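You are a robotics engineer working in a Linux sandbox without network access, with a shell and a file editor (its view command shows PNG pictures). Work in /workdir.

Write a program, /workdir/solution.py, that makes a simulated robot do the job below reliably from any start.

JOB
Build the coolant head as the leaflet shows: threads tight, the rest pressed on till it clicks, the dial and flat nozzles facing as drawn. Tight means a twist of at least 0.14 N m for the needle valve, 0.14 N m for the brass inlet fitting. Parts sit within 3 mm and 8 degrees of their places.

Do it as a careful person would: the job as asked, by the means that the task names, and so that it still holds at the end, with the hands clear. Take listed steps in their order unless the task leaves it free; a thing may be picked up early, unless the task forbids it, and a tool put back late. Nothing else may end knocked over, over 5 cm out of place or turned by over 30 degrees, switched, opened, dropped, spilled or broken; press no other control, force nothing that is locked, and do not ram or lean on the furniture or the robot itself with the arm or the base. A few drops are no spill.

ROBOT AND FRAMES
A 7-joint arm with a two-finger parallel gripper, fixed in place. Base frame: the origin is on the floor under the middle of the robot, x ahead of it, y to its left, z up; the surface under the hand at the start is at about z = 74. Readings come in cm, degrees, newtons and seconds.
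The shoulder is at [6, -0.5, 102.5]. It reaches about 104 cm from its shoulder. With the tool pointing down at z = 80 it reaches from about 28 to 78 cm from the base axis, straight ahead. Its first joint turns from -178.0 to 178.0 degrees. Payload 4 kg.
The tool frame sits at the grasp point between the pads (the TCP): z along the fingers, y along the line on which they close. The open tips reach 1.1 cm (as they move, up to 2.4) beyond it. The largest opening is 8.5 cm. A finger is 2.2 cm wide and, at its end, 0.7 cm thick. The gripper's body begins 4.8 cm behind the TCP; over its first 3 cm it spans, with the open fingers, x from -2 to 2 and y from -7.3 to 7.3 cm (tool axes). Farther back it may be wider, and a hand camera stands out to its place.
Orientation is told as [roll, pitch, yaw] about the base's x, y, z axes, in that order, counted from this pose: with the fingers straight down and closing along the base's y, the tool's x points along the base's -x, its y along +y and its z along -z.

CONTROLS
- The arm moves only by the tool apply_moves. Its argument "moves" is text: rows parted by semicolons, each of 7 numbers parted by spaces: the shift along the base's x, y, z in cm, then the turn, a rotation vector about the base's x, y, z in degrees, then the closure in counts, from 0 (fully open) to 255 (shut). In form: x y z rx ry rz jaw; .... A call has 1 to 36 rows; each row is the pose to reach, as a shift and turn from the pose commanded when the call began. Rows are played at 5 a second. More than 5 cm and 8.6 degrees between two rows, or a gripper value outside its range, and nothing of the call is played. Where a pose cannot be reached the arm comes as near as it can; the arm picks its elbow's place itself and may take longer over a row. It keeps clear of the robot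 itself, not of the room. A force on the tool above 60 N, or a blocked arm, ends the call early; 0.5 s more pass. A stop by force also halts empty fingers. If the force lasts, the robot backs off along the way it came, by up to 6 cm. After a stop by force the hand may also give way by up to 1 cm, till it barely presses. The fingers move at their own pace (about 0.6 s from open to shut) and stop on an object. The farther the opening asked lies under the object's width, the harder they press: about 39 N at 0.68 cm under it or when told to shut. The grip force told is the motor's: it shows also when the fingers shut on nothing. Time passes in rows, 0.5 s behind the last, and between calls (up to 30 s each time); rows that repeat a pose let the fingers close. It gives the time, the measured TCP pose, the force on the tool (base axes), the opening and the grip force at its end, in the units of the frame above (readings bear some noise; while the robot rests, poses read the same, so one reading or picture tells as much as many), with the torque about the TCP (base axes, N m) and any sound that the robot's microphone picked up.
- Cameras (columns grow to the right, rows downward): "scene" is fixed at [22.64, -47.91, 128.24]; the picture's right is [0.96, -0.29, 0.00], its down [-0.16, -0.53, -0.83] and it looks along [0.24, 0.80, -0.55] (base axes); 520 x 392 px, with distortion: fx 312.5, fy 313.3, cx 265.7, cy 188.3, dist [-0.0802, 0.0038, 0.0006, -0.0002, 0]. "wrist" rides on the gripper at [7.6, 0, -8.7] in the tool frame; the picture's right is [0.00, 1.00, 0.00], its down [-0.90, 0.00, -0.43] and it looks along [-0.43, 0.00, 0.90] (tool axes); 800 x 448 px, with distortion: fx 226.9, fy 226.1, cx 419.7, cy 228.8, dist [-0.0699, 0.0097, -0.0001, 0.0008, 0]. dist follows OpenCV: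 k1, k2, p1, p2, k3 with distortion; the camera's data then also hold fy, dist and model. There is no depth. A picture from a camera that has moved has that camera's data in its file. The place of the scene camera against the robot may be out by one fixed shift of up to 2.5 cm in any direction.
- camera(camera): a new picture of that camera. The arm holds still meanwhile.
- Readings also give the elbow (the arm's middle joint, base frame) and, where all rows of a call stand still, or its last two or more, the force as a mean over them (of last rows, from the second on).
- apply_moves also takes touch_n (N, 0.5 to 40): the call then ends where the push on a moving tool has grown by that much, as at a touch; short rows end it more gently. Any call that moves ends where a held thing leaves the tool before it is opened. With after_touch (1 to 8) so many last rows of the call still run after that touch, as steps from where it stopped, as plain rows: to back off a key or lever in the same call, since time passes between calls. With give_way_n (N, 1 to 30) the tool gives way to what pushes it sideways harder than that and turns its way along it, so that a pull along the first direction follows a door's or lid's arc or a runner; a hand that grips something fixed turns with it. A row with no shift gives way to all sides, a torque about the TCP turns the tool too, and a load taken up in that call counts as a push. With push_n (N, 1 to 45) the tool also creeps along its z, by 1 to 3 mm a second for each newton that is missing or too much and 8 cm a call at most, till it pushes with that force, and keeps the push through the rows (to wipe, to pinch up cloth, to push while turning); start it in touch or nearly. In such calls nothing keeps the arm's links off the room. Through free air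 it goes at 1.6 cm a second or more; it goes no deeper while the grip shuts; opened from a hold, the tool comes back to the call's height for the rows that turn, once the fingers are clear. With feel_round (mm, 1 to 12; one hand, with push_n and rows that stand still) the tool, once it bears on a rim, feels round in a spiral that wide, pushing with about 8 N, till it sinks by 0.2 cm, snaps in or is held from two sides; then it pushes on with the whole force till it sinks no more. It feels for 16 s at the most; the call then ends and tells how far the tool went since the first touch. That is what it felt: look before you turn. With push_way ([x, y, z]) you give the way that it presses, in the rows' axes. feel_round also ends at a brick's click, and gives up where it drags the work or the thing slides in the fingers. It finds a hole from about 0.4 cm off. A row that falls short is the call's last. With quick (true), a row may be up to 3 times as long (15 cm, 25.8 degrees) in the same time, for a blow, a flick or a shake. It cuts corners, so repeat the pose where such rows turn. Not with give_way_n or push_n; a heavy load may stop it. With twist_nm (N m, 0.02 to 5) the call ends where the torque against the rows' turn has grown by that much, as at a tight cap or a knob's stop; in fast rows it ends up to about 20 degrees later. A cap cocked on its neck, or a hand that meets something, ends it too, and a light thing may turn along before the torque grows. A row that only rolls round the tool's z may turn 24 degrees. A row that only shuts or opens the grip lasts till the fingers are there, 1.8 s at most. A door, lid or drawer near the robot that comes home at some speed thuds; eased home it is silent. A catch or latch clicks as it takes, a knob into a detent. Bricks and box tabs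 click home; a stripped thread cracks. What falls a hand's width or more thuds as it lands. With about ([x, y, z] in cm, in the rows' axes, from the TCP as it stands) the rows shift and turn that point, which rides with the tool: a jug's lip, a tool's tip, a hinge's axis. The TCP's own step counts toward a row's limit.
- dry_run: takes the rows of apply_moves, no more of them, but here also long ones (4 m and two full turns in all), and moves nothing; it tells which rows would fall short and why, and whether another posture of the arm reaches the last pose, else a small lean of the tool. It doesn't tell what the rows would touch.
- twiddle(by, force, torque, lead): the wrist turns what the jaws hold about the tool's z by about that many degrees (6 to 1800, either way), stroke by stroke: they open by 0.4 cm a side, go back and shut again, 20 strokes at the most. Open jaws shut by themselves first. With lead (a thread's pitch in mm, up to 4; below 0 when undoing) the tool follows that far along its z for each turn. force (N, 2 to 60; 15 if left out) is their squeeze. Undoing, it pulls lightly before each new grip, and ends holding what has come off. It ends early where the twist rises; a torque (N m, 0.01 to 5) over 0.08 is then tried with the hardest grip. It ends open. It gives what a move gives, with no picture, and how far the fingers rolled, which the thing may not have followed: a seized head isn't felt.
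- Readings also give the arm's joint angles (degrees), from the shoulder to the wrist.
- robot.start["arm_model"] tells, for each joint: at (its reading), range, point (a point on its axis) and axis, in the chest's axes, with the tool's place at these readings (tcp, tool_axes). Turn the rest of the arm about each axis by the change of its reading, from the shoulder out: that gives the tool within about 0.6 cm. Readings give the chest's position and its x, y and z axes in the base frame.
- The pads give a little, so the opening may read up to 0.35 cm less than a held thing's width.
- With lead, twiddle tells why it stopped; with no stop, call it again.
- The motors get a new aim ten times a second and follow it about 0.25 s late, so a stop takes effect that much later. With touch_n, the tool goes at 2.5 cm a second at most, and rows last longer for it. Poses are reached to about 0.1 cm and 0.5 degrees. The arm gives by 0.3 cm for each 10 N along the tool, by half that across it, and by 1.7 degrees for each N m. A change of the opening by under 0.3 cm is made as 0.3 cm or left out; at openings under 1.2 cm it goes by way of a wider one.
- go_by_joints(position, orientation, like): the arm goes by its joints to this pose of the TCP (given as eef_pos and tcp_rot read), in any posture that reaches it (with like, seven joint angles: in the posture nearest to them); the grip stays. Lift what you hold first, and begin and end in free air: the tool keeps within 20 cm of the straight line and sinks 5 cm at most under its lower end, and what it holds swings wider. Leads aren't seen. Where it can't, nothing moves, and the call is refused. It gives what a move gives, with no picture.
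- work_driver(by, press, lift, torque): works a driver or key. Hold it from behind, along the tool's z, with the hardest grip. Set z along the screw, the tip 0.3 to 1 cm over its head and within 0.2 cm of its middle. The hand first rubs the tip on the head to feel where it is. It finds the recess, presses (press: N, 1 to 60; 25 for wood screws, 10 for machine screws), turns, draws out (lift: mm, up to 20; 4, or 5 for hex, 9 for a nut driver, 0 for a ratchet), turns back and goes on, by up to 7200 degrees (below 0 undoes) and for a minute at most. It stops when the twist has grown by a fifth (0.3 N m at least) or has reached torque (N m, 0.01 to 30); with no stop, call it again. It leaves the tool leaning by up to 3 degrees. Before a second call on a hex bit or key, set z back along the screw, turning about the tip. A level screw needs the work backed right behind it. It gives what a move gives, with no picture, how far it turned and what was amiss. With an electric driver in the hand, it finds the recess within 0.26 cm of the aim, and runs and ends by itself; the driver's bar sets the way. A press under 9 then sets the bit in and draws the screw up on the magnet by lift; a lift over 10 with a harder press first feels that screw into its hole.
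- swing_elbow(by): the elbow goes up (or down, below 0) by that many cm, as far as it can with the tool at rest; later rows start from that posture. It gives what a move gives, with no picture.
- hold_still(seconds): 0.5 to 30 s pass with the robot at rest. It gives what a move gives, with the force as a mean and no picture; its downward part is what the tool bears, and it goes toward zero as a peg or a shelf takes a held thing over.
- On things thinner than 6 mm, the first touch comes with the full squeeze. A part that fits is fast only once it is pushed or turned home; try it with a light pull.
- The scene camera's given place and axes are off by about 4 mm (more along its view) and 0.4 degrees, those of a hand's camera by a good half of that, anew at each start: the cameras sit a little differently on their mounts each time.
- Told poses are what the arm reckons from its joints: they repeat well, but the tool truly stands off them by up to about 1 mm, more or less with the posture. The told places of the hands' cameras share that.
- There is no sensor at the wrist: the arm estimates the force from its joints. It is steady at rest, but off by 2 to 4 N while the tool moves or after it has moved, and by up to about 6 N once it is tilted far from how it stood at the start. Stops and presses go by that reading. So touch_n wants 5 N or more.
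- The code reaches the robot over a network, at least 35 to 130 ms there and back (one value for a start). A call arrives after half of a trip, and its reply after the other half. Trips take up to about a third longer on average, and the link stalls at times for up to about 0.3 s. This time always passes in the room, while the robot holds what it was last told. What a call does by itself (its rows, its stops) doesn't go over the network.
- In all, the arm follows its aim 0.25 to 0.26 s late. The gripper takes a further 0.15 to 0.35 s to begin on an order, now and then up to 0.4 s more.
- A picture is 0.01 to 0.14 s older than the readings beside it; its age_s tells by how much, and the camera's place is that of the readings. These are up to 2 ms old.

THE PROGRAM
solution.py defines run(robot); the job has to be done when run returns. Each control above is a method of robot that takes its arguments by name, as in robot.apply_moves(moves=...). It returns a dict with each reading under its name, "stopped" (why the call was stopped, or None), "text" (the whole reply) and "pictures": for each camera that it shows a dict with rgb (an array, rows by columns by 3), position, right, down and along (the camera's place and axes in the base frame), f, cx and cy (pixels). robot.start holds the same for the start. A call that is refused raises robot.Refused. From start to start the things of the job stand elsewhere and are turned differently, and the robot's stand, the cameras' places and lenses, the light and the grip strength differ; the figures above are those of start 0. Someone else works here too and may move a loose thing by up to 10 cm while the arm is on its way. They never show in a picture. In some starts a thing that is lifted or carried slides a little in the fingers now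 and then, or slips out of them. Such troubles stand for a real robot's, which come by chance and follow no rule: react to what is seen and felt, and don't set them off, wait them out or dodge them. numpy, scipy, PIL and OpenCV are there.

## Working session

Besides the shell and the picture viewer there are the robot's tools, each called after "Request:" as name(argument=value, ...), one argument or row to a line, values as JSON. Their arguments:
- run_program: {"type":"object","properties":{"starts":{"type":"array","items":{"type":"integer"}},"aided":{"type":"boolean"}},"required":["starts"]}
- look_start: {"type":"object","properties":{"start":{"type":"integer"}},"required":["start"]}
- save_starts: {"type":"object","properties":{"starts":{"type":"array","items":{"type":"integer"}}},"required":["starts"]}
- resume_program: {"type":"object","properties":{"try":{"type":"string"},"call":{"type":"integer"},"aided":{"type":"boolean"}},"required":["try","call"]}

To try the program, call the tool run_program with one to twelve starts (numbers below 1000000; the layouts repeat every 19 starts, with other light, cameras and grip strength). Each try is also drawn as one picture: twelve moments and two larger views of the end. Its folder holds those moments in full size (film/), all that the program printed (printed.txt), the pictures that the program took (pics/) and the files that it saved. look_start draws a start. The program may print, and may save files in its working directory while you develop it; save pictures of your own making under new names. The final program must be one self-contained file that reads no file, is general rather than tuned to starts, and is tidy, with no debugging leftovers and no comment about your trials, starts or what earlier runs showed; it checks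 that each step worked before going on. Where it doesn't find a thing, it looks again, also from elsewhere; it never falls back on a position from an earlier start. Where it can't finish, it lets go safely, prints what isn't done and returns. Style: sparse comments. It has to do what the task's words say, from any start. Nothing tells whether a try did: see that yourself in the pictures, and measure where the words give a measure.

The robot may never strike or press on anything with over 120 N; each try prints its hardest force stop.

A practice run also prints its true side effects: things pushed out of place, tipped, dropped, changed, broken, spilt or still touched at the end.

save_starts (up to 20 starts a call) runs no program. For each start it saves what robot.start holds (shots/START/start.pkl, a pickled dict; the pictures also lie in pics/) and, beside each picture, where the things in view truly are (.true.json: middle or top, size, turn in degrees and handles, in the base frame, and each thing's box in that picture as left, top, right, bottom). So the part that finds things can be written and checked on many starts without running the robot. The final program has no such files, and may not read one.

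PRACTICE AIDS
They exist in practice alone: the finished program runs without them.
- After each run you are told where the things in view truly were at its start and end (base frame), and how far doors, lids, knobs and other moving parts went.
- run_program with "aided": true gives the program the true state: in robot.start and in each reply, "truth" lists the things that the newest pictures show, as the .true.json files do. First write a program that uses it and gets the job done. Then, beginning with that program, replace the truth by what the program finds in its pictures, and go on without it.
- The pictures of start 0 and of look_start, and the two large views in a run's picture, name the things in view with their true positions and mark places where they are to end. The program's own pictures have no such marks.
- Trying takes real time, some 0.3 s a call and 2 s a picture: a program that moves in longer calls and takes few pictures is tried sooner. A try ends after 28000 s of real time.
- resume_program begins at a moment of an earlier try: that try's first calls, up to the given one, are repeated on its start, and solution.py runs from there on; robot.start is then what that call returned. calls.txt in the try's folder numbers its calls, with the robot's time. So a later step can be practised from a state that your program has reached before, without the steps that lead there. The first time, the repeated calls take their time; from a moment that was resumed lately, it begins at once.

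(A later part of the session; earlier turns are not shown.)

```bash
cd /workdir && wc -l src/*.py && cat src/a_geom.py src/b_view.py
```

```text
  244 src/a_geom.py
  238 src/b_view.py
  157 src/c_arm.py
  311 src/d_bench.py
   99 src/e_plan.py
  207 src/f_grasp.py
  140 src/g_scout.py
  204 src/h_hand.py
  117 src/z_job.py
 1717 total
"""Builds the coolant head: valves, inlet, stopper and gauge, hoses, nozzles."""
import contextlib
import functools
import itertools
import re

import cv2
import numpy as np
from scipy import ndimage
from scipy.optimize import least_squares, linear_sum_assignment
from scipy.spatial import ConvexHull
from scipy.spatial.transform import Rotation

# ---------------------------------------------------------------- geometry (cm, degrees)

X, Y, Z = np.eye(3)
FINGERS_DOWN = np.diag([-1.0, 1.0, -1.0])
FULL_GAP = 8.5
LENS = np.array([7.6, 0.0, -8.7])
BENCH_TOP = 74.0


def unit(v):
    return np.asarray(v, float) / np.linalg.norm(v)


def spin(rotvec):
    return Rotation.from_rotvec(rotvec, degrees=True).as_matrix()


def rotvec(R):
    return Rotation.from_matrix(R).as_rotvec(degrees=True)


def heading(az):
    return np.array([np.cos(np.radians(az)), np.sin(np.radians(az)), 0.0])


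def azimuth(v):
    return float(np.degrees(np.arctan2(v[1], v[0])))


def wrap(a):
    return (a + 180.0) % 360.0 - 180.0


def angle(a, b):
    return float(np.degrees(np.arccos(np.clip(unit(a) @ unit(b), -1, 1))))


def turn_between(a, b):
    return float(np.degrees(np.arccos(np.clip((np.sum(a * b) - 1) / 2, -1, 1))))


def apart(a, b):
    return float(np.hypot(a[0] - b[0], a[1] - b[1]))


def aim(az, tilt=0.0, bank=0.0):
    """Tool axes with the camera on the side az; tilt swings the fingers towards az."""
    return spin(Z * az) @ spin(X * bank) @ spin(-Y * tilt) @ np.diag([1.0, -1.0, -1.0])


class Pose:
    def __init__(self, R, p):
        self.R, self.p = np.asarray(R, float), np.asarray(p, float)

    def __call__(self, points):
        return np.asarray(points, float) @ self.R.T + self.p

    def __mul__(self, other):
        return Pose(self.R @ other.R, self(other.p))

    def __add__(self, shift):
        return Pose(self.R, self.p + shift)

    def __sub__(self, shift):
        return Pose(self.R, self.p - shift)

    def inv(self):
        return Pose(self.R.T, -self.R.T @ self.p)

    def turned(self, vec, about):
        R = spin(vec)
        return Pose(R @ self.R, R @ (self.p - about) + about)


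def ring(r, z, n=20):
    a = np.arange(n) * 2 * np.pi / n
    return np.c_[r * np.cos(a), r * np.sin(a), np.full(n, z)]


def lathe(*profile):
    return np.vstack([ring(r, z) for z, r in profile])


def box(xs, ys, zs):
    return np.array(list(itertools.product(xs, ys, zs)), float)


def slab(*levels):
    """A box that may taper, from two levels of x0, x1, y0, y1, z."""
    return np.vstack([box(level[:2], level[2:4], level[4:]) for level in levels])


def skin(solid, step):
    """Points over the surface of a slab."""
    corners = solid.reshape(2, 2, 2, 3)
    shares = [np.linspace(0, 1, int(np.linalg.norm(np.diff(corners, axis=k), axis=-1).max() / step) + 2) for k in range(3)]
    points = np.einsum("ai,bj,ck,ijkx->abcx", *[np.c_[1 - s, s] for s in shares], corners)
    outer = np.ones(points.shape[:3], bool)
    outer[1:-1, 1:-1, 1:-1] = False
    return points[outer]


# ---------------------------------------------------------------- the kit and the gripper

RED, BRASS, ORANGE, BLUE, DARK, PALE, BENCH = range(7)


class Kind:
    """A part as convex pieces; z runs up its axis from the end that goes in, x is its wide way.

    Lying on the bench its axis dips by lean, and it is gripped over the stretch zone, where it is width wide.
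    Standing, it is gripped from crown upwards. It is home when depth deep in its seat.
    """

    def __init__(self, name, pieces, colour, zone, width, crown, depth, lean=0.0, flat=False):
        self.name, self.pieces, self.colour, self.crown = name, pieces, colour, crown
        self.zone, self.width, self.depth, self.lean, self.flat = zone, width, depth, lean, flat
        self.points = np.vstack([v for _, v in pieces])
        self.length = self.points[:, 2].max()
        self.middle = Z * self.length / 2
        self.colours = sorted({c for c, _ in pieces})
        self.mark = Z * np.mean([v[:, 2].mean() for c, v in pieces if c == colour])

    def surface(self):
        edges = np.vstack([v[ConvexHull(v).simplices[:, pair]] for _, v in self.pieces for pair in ([0, 1], [1, 2], [0, 2])])
        points = np.linspace(edges[:, 0], edges[:, 1], 20).reshape(-1, 3)
        return points[np.unique(np.round(points / 0.2), axis=0, return_index=True)[1]]


def hose(size, balls):
    pieces = [(ORANGE, PEG), (ORANGE, lathe((1.6, 1.0), (3.0, 1.0)))]
    for z in 3.0 + 1.45 * np.arange(balls):
        pieces.append((BLUE, lathe((z, .75), (z + .3, 1.0), (z + .6, 1.0), (z + 1.0, .85), (z + 1.4, .55))))
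    top = 3.0 + 1.45 * balls
    pieces.append((BLUE, lathe((top - .1, .75), (top + .05, .75))))
    pieces.append((BLUE, lathe((top, .55), (top + .8, .55), (top + .9, .47))))
    return Kind(f"{size} hose", pieces, BLUE, (2.0, 3.7), 2.0, top - 2.8, 1.6)


def nozzle(style, pieces, lean, flat=False):
    socket = (ORANGE, lathe((0, 1.03), (1.3, 1.03)))
    return Kind(f"{style} nozzle", [socket] + pieces, ORANGE, (-1.0, 1.3), 2.06, 0.0, 0.9, lean, flat)


def flare(half):
    return [(ORANGE, np.vstack([ring(1.0, 1.3), box((-half, half), (-.22, .22), (3.8,))]))]


PEG = lathe((0, .45), (.12, .55), (1.6, .55))
THREAD = (BRASS, lathe((0, .42), (.12, .53), (1.2, .53)))
DIAL = lathe((-1.1, 2.1), (1.1, 2.1))[:, [0, 2, 1]] + 5.0 * Z
VALVE = Kind("needle valve", [THREAD, (BRASS, lathe((1.2, .85), (1.95, .85))), (BRASS, lathe((1.95, .35), (2.6, .35))),
                              (RED, lathe((2.55, 1.3), (4.2, 1.3)))], RED, (2.55, 4.2), 2.6, 2.6, 1.2, -14.0)
INLET = Kind("inlet fitting", [THREAD, (BRASS, lathe((1.2, 1.3), (2.4, 1.3))),
                               (BRASS, lathe((2.4, .68), (5.05, .68), (5.2, .6)))], BRASS, (3.4, 5.1), 1.45, 1.65, 1.2)
STOPPER = Kind("stopper", [(DARK, PEG), (DARK, lathe((1.6, 1.0), (3.1, 1.0)))], DARK, (2.0, 3.3), 2.0, 2.0, 1.6)
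GAUGE = Kind("pressure gauge", [(BRASS, PEG), (BRASS, lathe((1.6, .76), (3.0, .76))), (DARK, DIAL)],
             BRASS, (4.1, 5.9), 4.2, 4.2, 1.6, flat=True)
HOSES = [hose("stub", 2), hose("short", 4), hose("medium", 6), hose("long", 8)]
NOZZLES = [nozzle("needle", [(ORANGE, lathe((1.3, 1.03), (2.2, .3))), (PALE, lathe((2.2, .14), (5.2, .14)))], 12.0),
           nozzle("round", [(ORANGE, lathe((1.3, 1.03), (3.3, .38)))], 16.0),
           nozzle("flat", flare(1.25), 16.0, True),
           nozzle("fan", flare(2.4), 16.0, True)]
KIT = [VALVE] * 4 + [INLET, STOPPER, GAUGE] + HOSES + NOZZLES


def resting(kind, x, y, az, lean, ground, roll=0.0):
    """Pose of a part on the ground, its mark at x, y and its axis towards az, dipping by lean."""
    R = spin(Z * az) @ spin(Y * lean) @ np.array([[0.0, 0, 1], [1, 0, 0], [0, 1, 0]]) @ spin(Z * roll)
    return dropped(kind, Pose(R, np.array([x, y, 0.0]) - R @ kind.mark), ground)


def dropped(kind, pose, ground):
    return pose + Z * (ground - pose(kind.points)[:, 2].min())


def ways_to_lie(kind):
    """The lean and roll with which a part can lie; the gauge also rests on its rim and stem."""
    return [(kind.lean, 0)] + [(-18.0, 90)] * (kind is GAUGE)


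class Fixture:
    """A drilled block; the origin is the middle of its top and y runs along it."""

    def __init__(self, size, holes, extras=()):
        width, length, self.height = size
        self.holes = np.array([(x, y, 0.0) for x, y, _ in holes])
        self.radii = [r for _, _, r in holes]
        self.solids = [box((-width / 2, width / 2), (-length / 2, length / 2), (-self.height, 0)), *extras]


ROW = 8.1 - 5.4 * np.arange(5)
MANIFOLD = Fixture((8.2, 31.6, 3.5), [(0, 13.5, .58)] + [(-2.3, y, .58) for y in ROW[:4]] + [(-2.3, ROW[4], .96)]
                   + [(2.3, y, .96) for y in ROW],
                   [box((-3, 3), (15.8 * end, 18 * end), (-3.5, -3.05)) for end in (1, -1)]
                   + [lathe((-3.1, .5), (-2.65, .5)) + [x, y, 0] for x in (-1.8, 1.8) for y in (-16.9, 16.9)])
VALVE_BLOCK = Fixture((11, 16, 2.4), [(x, y, .62) for x in (-3, 3) for y in (-5.5, 0, 5.5)])
HOSE_BLOCK = Fixture((6, 25, 2.4), [(0, y, .62) for y in 4.8 * np.arange(-2, 3)])


def tip_reach(gap):
    return float(np.sqrt(5.75 ** 2 - (gap / 2 - 0.55) ** 2) - 3.3)


def hand_pieces(gap):
    """The gripper as slabs in the tool frame: the fingers' ends, then their links and the palm, then the rest."""
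    h, t = gap / 2, tip_reach(gap)
    knuckle = 6.25 + 0.12 * gap
    finger = [slab((-1.1, 1.1, h, h + .72, t), (-1.1, 1.1, h, h + .72, t - 3.75)),
              slab((-.8, .8, h + .5, h + 1.15, t - 1.0), (-1.0, 1.0, h + .3, h + 1.3, t - 3.9)),
              slab((-1.2, 1.2, h + .3, h + 1.3, t - 3.6), (-1.4, 1.4, h + .2, h + 3.1, t - 4.6)),
              slab((-1.4, 1.4, h + .2, h + 3.1, t - 4.6), (-1.5, 1.5, h + .2, h + 3.3, t - 5.6)),
              slab((-1.4, 1.4, h + 2.0, h + 3.1, t - 5.0), (-1.5, 1.5, knuckle - 2, knuckle, -6.5)),
              slab((-1.5, 1.5, knuckle - 3, knuckle, -6.5), (-1.5, 1.5, 2.0, knuckle, -8.6)),
              slab((-2.0, 2.0, h + .2, h + 1.3, t - 4.0), (-2.0, 2.0, .7, 2.0, -7.7))]
    return [v * [1, side, 1] for v in finger for side in (1, -1)] + [
        slab((-2.0, 2.0, -2.2, 2.2, -5.8), (-3.7, 3.7, -4.0, 4.0, -9.0)),
        slab((-3.8, 3.8, -3.8, 3.8, -9.0), (-3.8, 3.8, -3.8, 3.8, -21.0)),
        slab((-5.4, -3.0, -1.6, 1.6, -7.7), (-5.4, -3.0, -1.6, 1.6, -11.5)),
        slab((6.2, 9.0, -1.4, 1.4, -8.1), (3.5, 10.2, -1.4, 1.4, -12.5)),
        slab((3.0, 8.3, -4.6, 4.6, -13.6), (3.0, 8.3, -4.6, 4.6, -16.8)),
        slab((-4.0, 4.0, -4.0, 4.0, -21.0), (-4.8, 4.8, -4.8, 4.8, -35.0))]


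@functools.lru_cache(maxsize=None)
def hand_skin(gap):
    """Surface points of the fingers' ends, and of the rest of the gripper."""
    pieces = hand_pieces(gap)
    return (np.vstack([skin(v, 0.3) for v in pieces[:4]]),
            np.vstack([skin(v, 0.7) for v in pieces[4:14]] + [skin(v, 1.2) for v in pieces[14:]]))


# ---------------------------------------------------------------- pictures

def ramp(v, low, high):
    return np.clip((v - low) / (high - low), 0, 1)


def chroma(rgb):
    im = cv2.GaussianBlur(rgb.astype(np.float32), (0, 0), 0.6) + 6
    return np.log(im[..., 0] / im[..., 1]), np.log(im[..., 1] / im[..., 2]), im.mean(-1)


def disc(radius):
    return cv2.getStructuringElement(cv2.MORPH_ELLIPSE, (2 * radius + 1,) * 2)


def peaks(image, least, radius):
    """Indices of the local maxima above a level, highest first."""
    i, j = np.nonzero((image > least) & (image == cv2.dilate(image, disc(radius))))
    order = np.argsort(-image[i, j])
    return i[order], j[order]


class Eye:
    """What has been learnt about a camera: its seat on the mount and the bench's colour in it."""

    def __init__(self):
        self.shift, self.turn, self.bench = np.zeros(3), np.zeros(3), None

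    def learn_bench(self, views):
        found = []
        for view in views:
            u, v, grey = chroma(view.rgb)
            wood = (u > .09) & (u < .36) & (v > .1) & (v < .4) & (grey > 50)
            found.append(np.c_[u[wood], v[wood], grey[wood]])
        self.bench = np.median(np.vstack(found), 0)


class View:
    def __init__(self, picture, eye, tool=None, gap=FULL_GAP):
        self.rgb, self.eye, self.tool, self.gap = np.asarray(picture["rgb"]), eye, tool, gap
        axes = np.array([picture[k] for k in ("right", "down", "along")]).T
        self.told = Pose(Rotation.from_matrix(axes).as_matrix(), picture["position"])
        self.focal = np.array([picture["f"], picture.get("fy", picture["f"])])
        self.centre = np.array([picture["cx"], picture["cy"]])
        self.dist = np.array(picture.get("dist", np.zeros(5)), float)
        self.size = np.array(self.rgb.shape[1::-1])
        self.reseat()

    def reseat(self):
        self.cam = self.told * Pose(spin(self.eye.turn), self.eye.shift)

    def project(self, points, cam=None):
        cam = cam or self.cam
        q = (np.asarray(points, float) - cam.p) @ cam.R
        xy = q[..., :2] / np.maximum(q[..., 2:], 1e-3)
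        xy *= np.minimum(1, 4 / np.maximum(np.linalg.norm(xy, axis=-1, keepdims=True), 1e-9))
        x, y = xy[..., 0], xy[..., 1]
        k1, k2, p1, p2, k3 = self.dist
        r = x * x + y * y
        g = 1 + r * (k1 + r * (k2 + r * k3))
        bent = np.stack([x * g + 2 * p1 * x * y + p2 * (r + 2 * x * x), y * g + p1 * (r + 2 * y * y) + 2 * p2 * x * y], -1)
        return bent * self.focal + self.centre

    def on_plane(self, uv, z):
        K = np.array([[self.focal[0], 0, self.centre[0]], [0, self.focal[1], self.centre[1]], [0, 0, 1]])
        xy = cv2.undistortPoints(np.asarray(uv, float).reshape(-1, 1, 2), K, self.dist)[:, 0]
        rays = np.c_[xy, np.ones(len(xy))] @ self.cam.R.T
        return self.cam.p + rays * (z - self.cam.p[2]) / np.minimum(rays[:, 2:], -1e-3)

    def sample(self, image, points):
        uv = self.project(points)
        return ndimage.map_coordinates(image, [uv[..., 1], uv[..., 0]], order=1, mode="nearest")

    def scale(self, point):
        """Pixels per cm at a point."""
        return self.focal[0] / np.linalg.norm(point - self.cam.p, axis=-1)

    def cover(self, solids, grow=0):
        """Mask of the pixels that convex solids cover."""
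        mask = np.zeros(self.rgb.shape[:2], np.uint8)
        for solid in solids:
            mesh = skin(solid, 1.5) if len(solid) == 8 else solid
            mesh = mesh[(mesh - self.cam.p) @ self.cam.R[:, 2] > 0.5]
            if len(mesh) > 2:
                cv2.fillConvexPoly(mask, cv2.convexHull(np.round(self.project(mesh) * 8).astype(np.int32)), 1, 8, 3)
        return (cv2.dilate(mask, disc(grow)) if grow else mask) > 0

    def hand(self):
        return self.cover([self.tool(v) for v in hand_pieces(self.gap)[:15]], 4)

    def shows(self, points, rim=6):
        uv = np.round(self.project(points)).astype(int)
        inside = ((uv >= rim) & (uv < self.size - rim)).all(-1)
        uv = np.clip(uv, 0, self.size - 1)
        return inside & ~self.hand[uv[..., 1], uv[..., 0]]

    def light(self):
        return self.rgb[..., 1].astype(np.float32) + self.rgb[..., 2] + 20

    def maps(self):
        """How much each pixel looks like each of the kit's colours, and like the bench."""
        u, v, grey = chroma(self.rgb)
        u, v, grey = u - self.eye.bench[0], v - self.eye.bench[1], grey / self.eye.bench[2]
        reddish = ramp(.27 * u - v, -.06, .06)
        yellowish = ramp(.32 * v + .12 - u, -.06, .06)
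        unblue = ramp(v, -.5, -.36)
        warmth = (u + v + self.eye.bench[:2].sum()) * grey
        return np.stack([
            ramp(u, .15, .65) * reddish,
            ramp(v, .08, .36) * yellowish,
            ramp(u, .1, .42) * (1 - reddish) * (1 - yellowish),
            ramp(-v, .28, .6),
            ramp(-grey, -.8, -.55) * ramp(-warmth, -.17, -.06) * unblue * ramp(-u, -.2, -.1),
            ramp(-(u + v), .1, .26) * unblue * ramp(-u, 0, .06) * ramp(grey, .55, .8),
            ramp(-np.hypot(u, v), -.15, -.08) * ramp(grey, .25, .38)], -1).astype(np.float32)

    def spots(self, z, step=0.2):
        """Dark round spots on a bright ground, as points in the plane z."""
        span = np.arange(-42, 42, step)
        grid = [self.cam.p[0], self.cam.p[1], z] + np.stack(np.meshgrid(span, span, [0.0]), -1)[:, :, 0]
        light = np.log(np.maximum(self.sample(self.light, grid), 20))
        hoop = disc(7) - np.pad(disc(6), 1)
        depth = cv2.erode(cv2.GaussianBlur(light, (0, 0), 0.8), hoop) - cv2.GaussianBlur(light, (0, 0), 2.2)
        found = grid[peaks(depth, 0.12, 8)]
        return found[self.shows(found)][:60]

    def hole(self, point, radius):
        """The pixel at the middle of a dark circle near a point, if its edge is seen all round."""
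        spokes = ring(1.0, 0.0, 32)
        if not self.shows(point + 1.4 * radius * spokes).all() or unit(self.cam.p - point)[2] < 0.55:
            return None
        span = np.arange(-.6, .61, .06)
        tries = point + np.stack(np.meshgrid(span, span, [0.0]), -1).reshape(-1, 1, 3)
        edge = np.log(self.sample(self.light, tries + spokes * (radius + .13)) / self.sample(self.light, tries + spokes * (radius - .13)))
        score = np.minimum(edge, 0.4).mean(1)
        if not score.max() > 0.15:
            return None
        point, radii = tries[score.argmax(), 0], radius + np.arange(-.25, .251, .01)
        basis = np.c_[spokes[:, :2], np.ones(32)]
        for _ in range(2):
            rise = np.maximum(np.gradient(self.sample(self.light, point + spokes[:, None] * radii[:, None]), axis=1), 0) ** 3
            found = rise @ radii / (rise.sum(1) + 1e-9)
            circle = np.linalg.lstsq(basis, found, rcond=None)[0]
            point = point + [circle[0], circle[1], 0]
        return self.project(point) if np.std(basis @ circle - found) < 0.04 else None


class Patch:
    """A window of a view, round some points, in which a drawn part is compared with the picture.

    Pale pixels within the solids dial count as the gauge's; what is below ground is not drawn.
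    """

    def __init__(self, view, kind, points, hidden, dial, held=False, ground=0.0):
        self.view, self.kind, self.ground = view, kind, ground
        uv, self.scale = view.project(points), view.scale(points.mean(0))
        self.low = np.clip(np.floor(uv.min(0) - 0.9 * self.scale - 2), 0, view.size - 2).astype(int)
        high = np.clip(np.ceil(uv.max(0) + 0.9 * self.scale + 2), self.low + 2, view.size).astype(int)
        self.step = 2 if self.scale > 14 else 3
        self.shape = tuple(high - self.low)
        window = np.s_[self.low[1]:high[1], self.low[0]:high[0]]
        self.seen = view.maps[window][..., kind.colours]
        self.weight = np.full(self.seen.shape, self.scale ** -0.5, np.float32)
        self.weight[view.hand[window]] *= [float(held and c not in (DARK, PALE)) for c in kind.colours]
        self.weight[hidden[window]] = 0
        if PALE in kind.colours:
            self.weight[..., kind.colours.index(PALE)] *= 0.5
        if kind is GAUGE:
            face = view.maps[window][..., PALE] * view.cover(dial, 2)[window]
            self.seen[..., 1] = np.minimum(self.seen[..., 1] + face, 1)

    def draw(self, pose):
        kind, k = self.kind, self.step
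        world = np.maximum(pose(kind.points), [-np.inf, -np.inf, self.ground])
        uv = np.round(((self.view.project(world) - self.low + .5) * k - .5) * 16).astype(np.int32)
        far = np.linalg.norm(world - self.view.cam.p, axis=1)
        ends = np.cumsum([0] + [len(v) for _, v in kind.pieces])
        canvas = np.zeros((self.shape[1] * k, self.shape[0] * k, 3), np.uint8)
        for i in np.argsort([-far[a:b].mean() for a, b in zip(ends, ends[1:])]):
            paint = [255 * (c == kind.colours.index(kind.pieces[i][0])) for c in range(3)]
            cv2.fillConvexPoly(canvas, cv2.convexHull(uv[ends[i]:ends[i + 1]]), paint, cv2.LINE_AA, 4)
        small = cv2.resize(canvas.astype(np.float32), self.shape, interpolation=cv2.INTER_AREA)
        return cv2.GaussianBlur(small, (0, 0), 0.7)[..., :len(kind.colours)] / 255

    def misfit(self, pose, blur=0.0):
        error = (self.draw(pose) - self.seen) * self.weight
        return (cv2.GaussianBlur(error, (0, 0), blur) if blur else error).ravel()

    def centred(self, pose):
        """The pose moved level to where its drawing lies best on the picture."""
        reach, mark = int(1.3 * self.scale), pose(self.kind.mark)
        worth = np.pad((2 * self.seen - 0.8) * self.weight ** 2, ((reach, reach), (reach, reach), (0, 0)))
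        shift = np.array(cv2.minMaxLoc(cv2.matchTemplate(worth, self.draw(pose), cv2.TM_CCORR))[3]) - reach
        return pose + (self.view.on_plane(self.view.project(mark) + shift, mark[2])[0] - mark)

    def sums(self, pose):
        """Overlap of drawing and picture, the drawing, the picture near it, and the drawing were all in sight."""
        drawn = self.draw(pose)
        near = cv2.dilate(drawn.max(-1), disc(int(0.5 * self.scale) + 1))[..., None] > 0.3
        d, s = drawn * self.weight, self.seen * self.weight
        return np.array([(d * s).sum(), (d * d).sum(), (s * s * near).sum(), (drawn * drawn).sum() / self.scale])


class Match:
    """How well pictures bear out a pose: likeness from 0 to 1, the share in sight, and how much it explains."""

    def __init__(self, patches, pose):
        both, drawn, seen, whole = sum((patch.sums(pose) for patch in patches), np.full(4, 1e-6))
        self.pose, self.likeness, self.sight = pose, 2 * both / (drawn + seen + 0.5), drawn / (whole + 0.5)
        self.gain = 2 * both - drawn


def fit(patches, make, start, steps, slack, blurs=(2.0, 0.0)):
    """Gauss-Newton on the parameters of the pose make(); slack is the spread allowed about the start."""
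    x, steps, stiff = np.array(start, float), np.array(steps, float), 0.06 / np.array(slack, float)

    def residual(x, blur):
        pose = make(x)
        return np.concatenate([patch.misfit(pose, blur) for patch in patches] + [(x - start) * stiff])

    for blur in blurs:
        r = residual(x, blur)
        for _ in range(8):
            J = np.array([residual(x + d, blur) - residual(x - d, blur) for d in np.diag(steps)], float).T / 2
            move = np.clip(-np.linalg.solve(J.T @ J + 1e-6 * np.eye(len(x)), J.T @ r), -15, 15)
            tries = [(x + move * steps * f, residual(x + move * steps * f, blur)) for f in (1.6, 1.0, 0.4)]
            new, r_new = min(tries, key=lambda t: t[1] @ t[1])
            if r_new @ r_new >= r @ r:
                break
            x, r = new, r_new
            if np.abs(move).max() < 0.1:
                break
    return Match(patches, make(x))
```

```bash
cd /workdir && cat src/c_arm.py src/d_bench.py
```

```text
# ---------------------------------------------------------------- the arm

class Trouble(Exception):
    """A step did not work out."""


class Chain:
    """Kinematics from the robot's own description of its joints."""

    def __init__(self, start, tool):
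        model = start["arm_model"]
        chest = Pose(np.array(start["chest axes"]).T, start["chest position"])
        self.home, self.limits, self.tool = np.radians(model["at"]), np.radians(model["range"]), tool
        self.points = chest(model["point"])
        self.axes = np.array([unit(chest.R @ a) for a in model["axis"]])
        self.shoulder = np.r_[self.points[0, :2], self.points[1, 2]]
        joints = [self.shoulder, self.points[3], self.points[5], tool.p]
        self.upper, self.fore, self.palm = np.linalg.norm(np.diff(joints, axis=0), axis=1)

    def forward(self, q):
        """For rows of joint angles: the tool's place and axes, and the joints' places and axes."""
        R, t, points, axes = np.tile(np.eye(3), (len(q), 1, 1)), np.zeros((len(q), 3)), [], []
        for j in range(7):
            points.append(R @ self.points[j] + t)
            axes.append(R @ self.axes[j])
            R = R @ Rotation.from_rotvec(np.outer(q[:, j] - self.home[j], self.axes[j])).as_matrix()
            t = points[-1] - R @ self.points[j]
        return R @ self.tool.p + t, R @ self.tool.R, np.stack(points, 1), np.stack(axes, 1)

    def solve(self, pose, q):
        """Rows of joint angles brought to a pose, and which of them got there."""
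        for _ in range(30):
            p, R, points, axes = self.forward(q)
            error = np.c_[(pose.p - p) / 30, Rotation.from_matrix(pose.R @ R.transpose(0, 2, 1)).as_rotvec()]
            there = np.linalg.norm(error, axis=1) < 0.003
            if there.all():
                break
            Jt = np.concatenate([np.cross(axes, p[:, None] - points) / 30, axes], 2)
            dq = (Jt @ np.linalg.solve(Jt.transpose(0, 2, 1) @ Jt + 1e-3 * np.eye(6), error[..., None]))[..., 0]
            dq *= np.minimum(1, 0.5 / (np.abs(dq).max(1, keepdims=True) + 1e-9))
            q = np.clip(q + dq, self.limits[:, 0] + .06, self.limits[:, 1] - .06)
        return q, there

    def postures(self, poses, near):
        """Joint angles for the first pose from which the others follow, the most comfortable first."""
        spread = np.random.default_rng(0).uniform(-1, 1, (90, 7)) * np.radians([40, 20, 50, 30, 160, 60, 170])
        q = np.vstack([np.radians([azimuth(poses[-1].p - self.shoulder), 35, 0, 85, 0, 60, 0]) + spread, near])
        q[:5, 1:] = np.radians([[45, 0, 80, 0, 55, twist] for twist in (-140, -70, 0, 70, 140)])
        q[:5, 0] = np.radians(azimuth(poses[-1].p - self.shoulder))
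        strain = np.zeros(len(q))
        for k, pose in enumerate(poses[::-1]):
            new, there = self.solve(pose, q)
            used = (new - self.limits.mean(1)) / (np.ptp(self.limits, axis=1) / 2)
            strain = np.maximum(strain, (used ** 8).sum(1) + .5 * new[:, 2] ** 2 + .06 * new[:, 4] ** 2
                                + .5 * np.exp(-(new[:, 5] / .25) ** 2) + .15 * (new[:, 5] < 0) + bool(k) * ((new - q) ** 2).sum(1))
            q, strain = new[there], strain[there]
            if not len(q):
                break
        return q[np.argsort(strain + 0.015 * ((q - near) ** 2).sum(1))]

    def ease(self, pose):
        """Roughly how many degrees the tightest joint has left at a pose."""
        wrist = pose.p - self.palm * pose.R[:, 2]
        span = np.linalg.norm(wrist - self.shoulder)
        if not 20 < span < self.upper + self.fore - 0.3:
            return -99.0
        n = (wrist - self.shoulder) / span
        along = (self.upper ** 2 - self.fore ** 2 + span ** 2) / (2 * span)
        up, side = unit(Z - n * n[2]), unit([n[1], -n[0], 0])
        swing = np.radians([[0], [-20], [20], [-40], [40]])
        uppers = along * n + np.sqrt(self.upper ** 2 - along ** 2) * (np.cos(swing) * up + np.sin(swing) * side)
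        fores = (wrist - self.shoulder - uppers) / self.fore
        bend = angle(fores[0], uppers[0])
        flex = np.degrees(np.arccos(np.clip(fores @ pose.R[:, 2], -1, 1)))
        limits = np.degrees(self.limits[:, 1])
        return float(min(limits[5] - flex.min() - 3, limits[3] - bend - 2, (bend - 9) * 1.2))


def between(a, b, step, turn):
    """Poses along the straight way from a to b, without a."""
    vec = rotvec(b.R @ a.R.T)
    n = int(max(1, np.ceil(np.linalg.norm(b.p - a.p) / step), np.ceil(np.linalg.norm(vec) / turn)))
    return [Pose(spin(vec * k / n) @ a.R, a.p + (b.p - a.p) * k / n) for k in range(1, n + 1)]


def closure(gap):
    return int(round(np.interp(gap, [0, 1.8, 2.66, 4.22, FULL_GAP], [255, 200, 175, 130, 0])))


class Arm:
    """The robot's calls; pose is where the tool is measured to be, goal where it is told to be."""

    def __init__(self, robot):
        self.robot, self.eye, self.clicked = robot, Eye(), False
        self.note(robot.start)
        self.jaw, self.goal = 0, self.pose
        self.chain = Chain(robot.start, self.pose)

    def note(self, reply):
        R = Rotation.from_euler("xyz", reply["tcp_rot"], degrees=True).as_matrix() @ FINGERS_DOWN
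        self.reply, self.pose, self.gap = reply, Pose(R, reply["eef_pos"]), reply["finger_gap"]
        self.joints, self.stopped = np.radians(reply["joint angles"]), reply.get("stopped")
        self.clicked |= bool(re.search("heard.*(snap|click)", reply["text"]))

    def said(self, *phrases):
        return any(phrase in self.reply["text"].lower() for phrase in phrases)

    def near(self, pose, shift, turn):
        return np.linalg.norm(pose.p - self.pose.p) < shift and turn_between(pose.R, self.pose.R) < turn

    def play(self, poses, **options):
        """One call of rows; False if it stopped or fell short."""
        rows = [np.r_[pose.p - self.goal.p, rotvec(pose.R @ self.goal.R.T)] for pose in poses]
        moves = "; ".join(" ".join(f"{v:.3f}" for v in row) + f" {self.jaw}" for row in rows)
        self.note(self.robot.apply_moves(moves=moves, **options))
        done = not self.stopped and not self.said("out of reach")
        self.goal = poses[-1] if done and "push_n" not in options else self.pose
        return done

    def slide(self, *way, step=2.0, turn=6.0, **options):
        rows = [row for a, b in zip((self.goal,) + way, way) for row in between(a, b, step, turn)]
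        return all(self.play(rows[k:k + 20], **options) for k in range(0, len(rows), 20))

    def settle(self, pose):
        """In free air: takes out what is left between the commanded and the measured pose."""
        for _ in range(2):
            if not self.near(pose, 0.15, 0.8):
                self.goal = self.pose
                self.slide(pose)
        return self.near(pose, 0.3, 1.6)

    def jump(self, pose, posture):
        angles = Rotation.from_matrix(pose.R @ FINGERS_DOWN).as_euler("xyz", degrees=True)
        try:
            self.note(self.robot.go_by_joints(position=pose.p.tolist(), orientation=angles.tolist(),
                                              like=np.degrees(posture).tolist()))
        except self.robot.Refused:
            self.stopped = None
            return False
        there = not self.stopped and self.near(pose, 0.6, 2.5)
        self.goal = pose if there else self.pose
        return there

    def fingers(self, gap):
        if closure(gap) != self.jaw:
            self.jaw = closure(gap)
            self.play([self.goal] * 3)

    def twiddle(self, **options):
        self.note(self.robot.twiddle(**options))
        self.goal, self.jaw = self.pose, closure(self.gap)
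        return abs(self.reply.get("fingers rolled", 0.0))

    def look(self):
        return View(self.robot.camera(camera="wrist")["pictures"]["wrist"], self.eye, self.pose, self.gap)


# ---------------------------------------------------------------- what is on the bench

CELL, CELLS = 0.15, 1500
NOTHING = -1000.0


class Part:
    """A part with its pose; propped if it may lean on something, seat once it is in one."""

    def __init__(self, kind, pose, propped=False):
        self.kind, self.pose, self.propped = kind, pose, propped
        self.seat, self.held, self.fast, self.lost, self.fresh = None, None, False, False, False

    @property
    def middle(self):
        return self.pose(self.kind.middle)

    @property
    def lying(self):
        return abs(self.pose.R[2, 2]) < 0.75

    def solids(self):
        return [self.pose(v) for _, v in self.kind.pieces]


class Relief:
    """Heights of what stands on the bench, grown by several margins."""

    def __init__(self, bench, heights):
        self.bench, self.heights, self.layers = bench, heights, []
        for k in range(1, 11):
            heights = cv2.dilate(heights, disc(1) if k % 2 == 0 else np.ones((3, 3), np.uint8))
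            if k in (1, 2, 3, 5, 10):
                self.layers.insert(0, (k * CELL, heights))

    def room(self, points):
        """The widest margin that all the points keep."""
        cells = self.bench.cells(points)
        return next((m for m, layer in self.layers if (points[..., 2] > layer[cells] + 0.7 * m).all()), 0.0)

    def clear(self, points):
        return points[..., 2].min() > self.bench.table + 3.0 and \
            (points[..., 2] > self.layers[0][1][self.bench.cells(points)] + 1.2).all()


def match_holes(holes, spots):
    """The pose that puts most of a hole pattern on the spots, and which holes it puts there."""
    a, b = holes[:, 0] + 1j * holes[:, 1], spots[:, 0] + 1j * spots[:, 1]
    da, db = a[:, None] - a, b[:, None] - b
    i, j, k, m = np.nonzero((np.abs(np.abs(da)[..., None, None] - np.abs(db)) < 0.45) & np.triu(np.abs(da) > 9)[..., None, None])
    if not len(i):
        return None, np.zeros(len(a), bool)
    turn = np.exp(1j * np.angle(db[k, m] / da[i, j]))
    shift = (b[k] + b[m] - turn * (a[i] + a[j])) / 2
    miss = np.abs((turn[:, None] * a + shift[:, None])[..., None] - b).min(-1)
    best = np.minimum(miss, 0.7).sum(1).argmin()
    pose = Pose(spin(Z * np.degrees(np.angle(turn[best]))), [shift[best].real, shift[best].imag, spots[0, 2]])
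    return pose, miss[best] < 0.5


def sightings(fixture, pose, views):
    found = [(k, hole, view.hole(pose(hole), radius)) for k, view in enumerate(views)
             for hole, radius in zip(fixture.holes, fixture.radii)]
    return [sighting for sighting in found if sighting[2] is not None]


class Bench:
    def __init__(self, shoulder, table):
        self.shoulder, self.table = shoulder, table
        self.origin = shoulder[:2] - CELL * CELLS / 2
        self.floor = np.full((CELLS, CELLS), table + 17, np.float32)
        self.usable = np.zeros((CELLS, CELLS), bool)
        self.manifold, self.fixtures, self.parts, self.cached = None, [], [], {}

    def cells(self, points):
        index = np.clip(((points[..., :2] - self.origin) / CELL + 0.5).astype(int), 0, CELLS - 1)
        return index[..., 0], index[..., 1]

    def grid(self, every):
        span = np.arange(0, CELLS, every) * CELL
        return np.stack(np.meshgrid(self.origin[0] + span, self.origin[1] + span, [self.table], indexing="ij"), -1)[:, :, 0]

    def stamp(self, heights, solid):
        (i0, i1), (j0, j1) = self.cells(np.array([solid.min(0), solid.max(0)]))
        xy = self.origin + CELL * np.stack(np.mgrid[i0:i1 + 1, j0:j1 + 1], -1)
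        faces = ConvexHull(solid).equations
        up = faces[:, 2] > -1e-6
        level = -(xy @ faces[:, :2].T + faces[:, 3]) / np.where(up, np.maximum(faces[:, 2], 1e-6), faces[:, 2])
        top, window = level[..., up].min(-1), heights[i0:i1 + 1, j0:j1 + 1]
        window[:] = np.where(top >= level[..., ~up].max(-1), np.maximum(window, top), window)

    def others(self, *skip):
        return [part for part in self.parts if part not in skip and not part.held and not part.lost]

    def relief(self, *skip):
        parts = self.others(*skip)
        key = (id(self.floor), *[part.pose.p.tobytes() for part in parts])
        if key not in self.cached:
            heights = self.floor.copy()
            for solid in (solid for part in parts for solid in part.solids()):
                self.stamp(heights, solid)
            self.cached = {**dict(list(self.cached.items())[-2:]), key: Relief(self, heights)}
        return self.cached[key]

    def ground(self, point):
        return max(self.table, float(self.floor[self.cells(point)]))

    def find_manifold(self, view):
        pose, hits = match_holes(MANIFOLD.holes, view.spots(self.table + MANIFOLD.height))
        if hits.sum() >= 10 and hits[0]:
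            self.manifold = pose

    def calibrate(self, views):
        """Fits the manifold's pose and the hand camera's seat to the ports as all the views show them."""
        eye = views[0].eye
        for _ in range(2):
            seen, start = sightings(MANIFOLD, self.manifold, views), self.manifold
            if len(seen) < 25:
                raise Trouble("the manifold's ports are not seen clearly")

            def pose(x):
                return Pose(spin(Z * x[9]) @ start.R, start.p + x[6:9])

            def residual(x):
                sway, ports = x[10:].reshape(-1, 3), pose(x)
                cams = [view.told * Pose(spin(x[3:6]), x[:3]) + d for view, d in zip(views, sway)]
                return np.concatenate([views[k].project(ports(hole), cams[k]) - uv for k, hole, uv in seen] + [3 * x[10:], .3 * x[:6]])

            x = least_squares(residual, np.r_[eye.shift, eye.turn, np.zeros(4 + 3 * len(views))], loss="soft_l1", f_scale=0.3).x
            eye.shift, eye.turn, self.manifold = x[:3], x[3:6], pose(x)
            for view in views:
                view.reseat()
        self.table = self.manifold.p[2] - MANIFOLD.height

    def agreed(self, views, colour, points):
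        """How much the views that show some points see a colour there."""
        shown = np.array([view.shows(points) * view.scale(points) ** 2 for view in views])
        seen = np.array([view.sample(view.maps[..., colour], points) for view in views])
        return ((seen * shown).sum(0) / (shown.sum(0) + 10)).astype(np.float32)

    def find_blocks(self, views):
        """Finds the two storage blocks by their holes, and the hoses that stand in one."""
        top = self.table + HOSE_BLOCK.height
        grid = self.grid(3)[60:-60, 60:-60] + Z * 6.0
        hoses = grid[peaks(cv2.GaussianBlur(self.agreed(views, BLUE, grid), (0, 0), 1.5), 0.55, 6)][:8] * [1, 1, 0] + Z * top
        spots = np.vstack([view.spots(top) for view in views])
        close = np.linalg.norm(spots[:, None] - spots, axis=-1) < 0.45
        local = np.abs(self.manifold.inv()(spots))
        chosen = (close.sum(1) >= 3) & (close.argmax(1) == np.arange(len(spots))) & ((local[:, 0] > 5) | (local[:, 1] > 17))
        spots = (close @ spots / close.sum(1, keepdims=True))[chosen]
        self.fixtures, standing = [(MANIFOLD, self.manifold)], []
        for fixture, points in ((VALVE_BLOCK, spots), (HOSE_BLOCK, np.vstack([spots, hoses]))):
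            rough, hits = match_holes(fixture.holes, points)
            if hits.sum() < len(hits) - 1:
                continue
            face = skin(fixture.solids[0] * [.8, .95, 0], 1.0)
            rough = min((rough + rough.R[:, 1] * k * np.ptp(fixture.holes[:2, 1]) for k in (0, -1, 1)),
                        key=lambda pose: self.agreed(views, BENCH, pose(face)).mean())
            seen = sightings(fixture, rough, views)

            def pose(x):
                return Pose(spin(Z * x[2]) @ rough.R, rough.p + [x[0], x[1], 0])

            x = least_squares(lambda x: np.concatenate([views[k].project(pose(x)(hole)) - uv for k, hole, uv in seen] + [.3 * x]),
                              np.zeros(3), loss="soft_l1", f_scale=0.3).x
            self.fixtures.append((fixture, pose(x)))
            for hole in pose(x)(fixture.holes):
                levels = np.arange(2.0, 16.0, 0.2)
                blue = self.agreed(views, BLUE, hole + levels[:, None] * Z) > 0.72
                if blue[:12].mean() > 0.8:
                    kind = min(HOSES, key=lambda k: abs(k.length - k.depth - levels[0] - 0.2 * blue.sum()))
                    standing.append(Part(kind, Pose(np.eye(3), hole - Z * kind.depth)))
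        return standing

    def map_surroundings(self, views, least):
        """Heights of the fixtures, of strange things at least that wide, and of walls beyond the bench."""
        every = 4
        grid, step = self.grid(every), CELL * every

        def votes(points):
            return sum((view.sample(view.maps[..., BENCH], points) > 0.5) & view.shows(points) for view in views)

        bare = (votes(grid) >= 2).astype(np.uint8)
        labels = ndimage.label(cv2.morphologyEx(bare, cv2.MORPH_OPEN, disc(3)))[0]
        outline = cv2.convexHull(cv2.findNonZero((labels == np.bincount(labels[labels > 0]).argmax()).astype(np.uint8)))
        bench = cv2.fillConvexPoly(np.zeros_like(bare), outline, 1)
        near = (np.linalg.norm(grid[..., :2] - self.shoulder[:2], axis=-1) < 55).astype(np.uint8)
        open_air = cv2.fillConvexPoly(np.zeros_like(bare), cv2.convexHull(cv2.findNonZero(bench | near)), 1)

        fixed = np.full((CELLS, CELLS), NOTHING, np.float32)
        for solid in (pose(solid) for fixture, pose in self.fixtures for solid in fixture.solids):
            self.stamp(fixed, solid)
        known = fixed.copy()
        for solid in (solid for part in self.others() for solid in part.solids()):
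            self.stamp(known, solid)
        known = cv2.dilate((known[::every, ::every] > 0).astype(np.uint8), disc(2))
        strange = cv2.morphologyEx(cv2.erode(bench, disc(3)) & (1 - bare) & (1 - known), cv2.MORPH_OPEN, disc(int(least / 2 / step)))

        heights = np.where(cv2.dilate(open_air, disc(14)) > 0, NOTHING, self.table + 70).astype(np.float32)
        i, j = np.nonzero(strange)
        for level in np.arange(2.0, 32.0, 2.0):
            heights[i, j] = self.table + level
            hidden = votes(grid[i, j] + Z * level) < 2
            i, j = i[hidden], j[hidden]

        def fine(coarse):
            return np.roll(np.kron(coarse, np.ones((every, every), coarse.dtype)), -every // 2, (0, 1))

        self.floor, self.cached = np.maximum(fixed, fine(cv2.dilate(heights, disc(1)))), {}
        self.usable = fine(bench & (1 - cv2.dilate(strange, disc(1)))) > 0

    def in_sight(self, view, point):
        ray = point + np.arange(1.0, 30.0, 0.4)[:, None] * unit(view.cam.p - point)
        return bool(view.shows(point, 12)) and (ray[:, 2] > self.floor[self.cells(ray)]).all()

    def clutter(self, view, kind, point, *skip):
        """Mask of the pixels that say nothing about a part at a point: what is before it, or coloured like it."""
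        solids = []
        for part in self.others(*skip):
            before = view.scale(part.middle) > view.scale(point)
            solids += [part.pose(v) for c, v in part.kind.pieces if before or c in kind.colours]
        for fixture, pose in self.fixtures:
            low, high = fixture.solids[0][[0, -1]]
            beyond, cam = [np.r_[p - high, low - p] for p in (pose.inv()(point), pose.inv()(view.cam.p))]
            if cam[beyond.argmax()] < 0:
                solids.append(pose(fixture.solids[0]))
            if DARK in kind.colours:
                solids += [pose(solid) for solid in fixture.solids[1:]]
            if DARK in kind.colours or (BRASS in kind.colours and fixture is MANIFOLD):
                solids += [pose(hole + ring(1.05, 0.0)) for hole in fixture.holes]
        return view.cover(solids, 1)

    def patches(self, kind, points, views, *skip):
        return [Patch(view, kind, points, self.clutter(view, kind, points.mean(0), *skip), [points]) for view in views]

    def best_views(self, views, point, most):
        views = [view for view in views if self.in_sight(view, point)]
        return sorted(views, key=lambda view: -view.scale(point) * unit(view.cam.p - point)[2])[:most]

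    def candidates(self, kind, views, most):
        """Places where the views agree on a part's colour that nothing known accounts for."""
        usable = self.usable[::2, ::2]
        grid = self.grid(2)
        grid[..., 2] = np.maximum(self.floor[::2, ::2], self.table) + 1.0
        points, total, weight = grid[usable], 0.0, 10.0
        for view in views:
            fresh = view.maps[..., kind.colour] * ~self.clutter(view, kind, view.cam.p - Z)
            shown = view.shows(points) * view.scale(points) ** 2
            total, weight = total + view.sample(fresh, points) * shown, weight + shown
        score = np.zeros(usable.shape, np.float32)
        score[usable] = total / weight
        return grid[peaks((cv2.GaussianBlur(score, (0, 0), 2.2) - cv2.GaussianBlur(score, (0, 0), 8)) * usable, 0.08, 8)][:most]

    def rest(self, kind, patches, start):
        """Fits a part's place and heading on level ground."""
        free = abs(start.R[2, 2]) < 0.75 or kind.flat
        return fit(patches, lambda x: start.turned(Z * x[2], start(kind.mark)) + [x[0], x[1], 0], np.zeros(3),
                   [.04, .04, 1], [3, 3, 60 if free else 1])

    def lean(self, kind, patches, start):
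        """Fits a part that may be raised or tilted."""
        mark = start(kind.mark)
        across = unit(np.cross(Z, start.R[:, 2])) if abs(start.R[2, 2]) < 0.75 else X
        return fit(patches, lambda x: start.turned(across * x[3] + np.cross(start.R[:, 2], across) * x[4], mark) + x[:3],
                   np.zeros(5), [.04, .04, .04, 1, 1], [2, 2, .5, 12, 40], (1.0, 0.0))

    def identify(self, kind, spot, views):
        """The best fit of a kind of part at a spot, lying or standing."""
        reach = max(kind.mark[2], kind.length - kind.mark[2]) + 0.8
        patches = self.patches(kind, spot + lathe((-1.0, reach), (1.5, reach)), self.best_views(views, spot, 3))
        ways = [(az, lean, roll) for lean, roll in ways_to_lie(kind) for az in range(0, 360, 15)]
        if kind.length < 6:
            ways += [(az, lean, 0) for lean in (-90, 90) for az in range(0, 180, 30 if kind.flat else 180)]
        starts = [patch.centred(resting(kind, *spot[:2], az, lean, spot[2] - 1.0, roll)) for patch in patches[:1] for az, lean, roll in ways]
        starts.sort(key=lambda pose: sum(np.square(patch.misfit(pose, 1.0)).sum() for patch in patches))
        starts = [pose for k, pose in enumerate(starts) if all(turn_between(pose.R, other.R) > 25 for other in starts[:k])]
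        return max((self.rest(kind, patches, start) for start in starts[:3]), key=lambda match: match.gain, default=Match([], None))

    def place(self, kind, pose, views):
        """A new part at a fitted pose, fitted freely if it touches something."""
        part, points = Part(kind, pose), pose(kind.points)
        part.propped = self.relief().room(points) < 0.25 or points[:, 2].min() > self.table + 0.2
        if part.propped:
            patches = self.patches(kind, points, self.best_views(views, pose(kind.mark) + Z * 0.5, 5))
            leaning = self.lean(kind, patches, pose)
            if leaning.likeness > Match(patches, pose).likeness + 0.03:
                part.pose = leaning.pose
        self.parts.append(part)
        return part

    def search(self, kinds, views):
        """Looks for these parts in the views; returns the kinds that it did not find."""
        missing = []
        for kind in (k for k in (*HOSES[::-1], VALVE, GAUGE, INLET, STOPPER) for _ in range(kinds.count(k))):
            matches = [self.identify(kind, spot, views) for spot in self.candidates(kind, views, 4)]
            best = max(matches, key=lambda match: match.likeness * min(1, 2 * match.sight), default=None)
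            if best and best.likeness > 0.68:
                self.place(kind, best.pose, views)
            else:
                missing.append(kind)
        nozzles = [kind for kind in kinds if kind in NOZZLES]
        spots = self.candidates(nozzles[0], views, len(nozzles) + 1) if nozzles else []
        matches = [[self.identify(kind, spot, views) for kind in nozzles] for spot in spots]
        if matches:
            for i, j in zip(*linear_sum_assignment([[match.likeness for match in row] for row in matches], maximize=True)):
                if matches[i][j].likeness > 0.68:
                    self.place(nozzles[j], matches[i][j].pose, views)
                    nozzles[j] = None
        return missing + [kind for kind in nozzles if kind]
```

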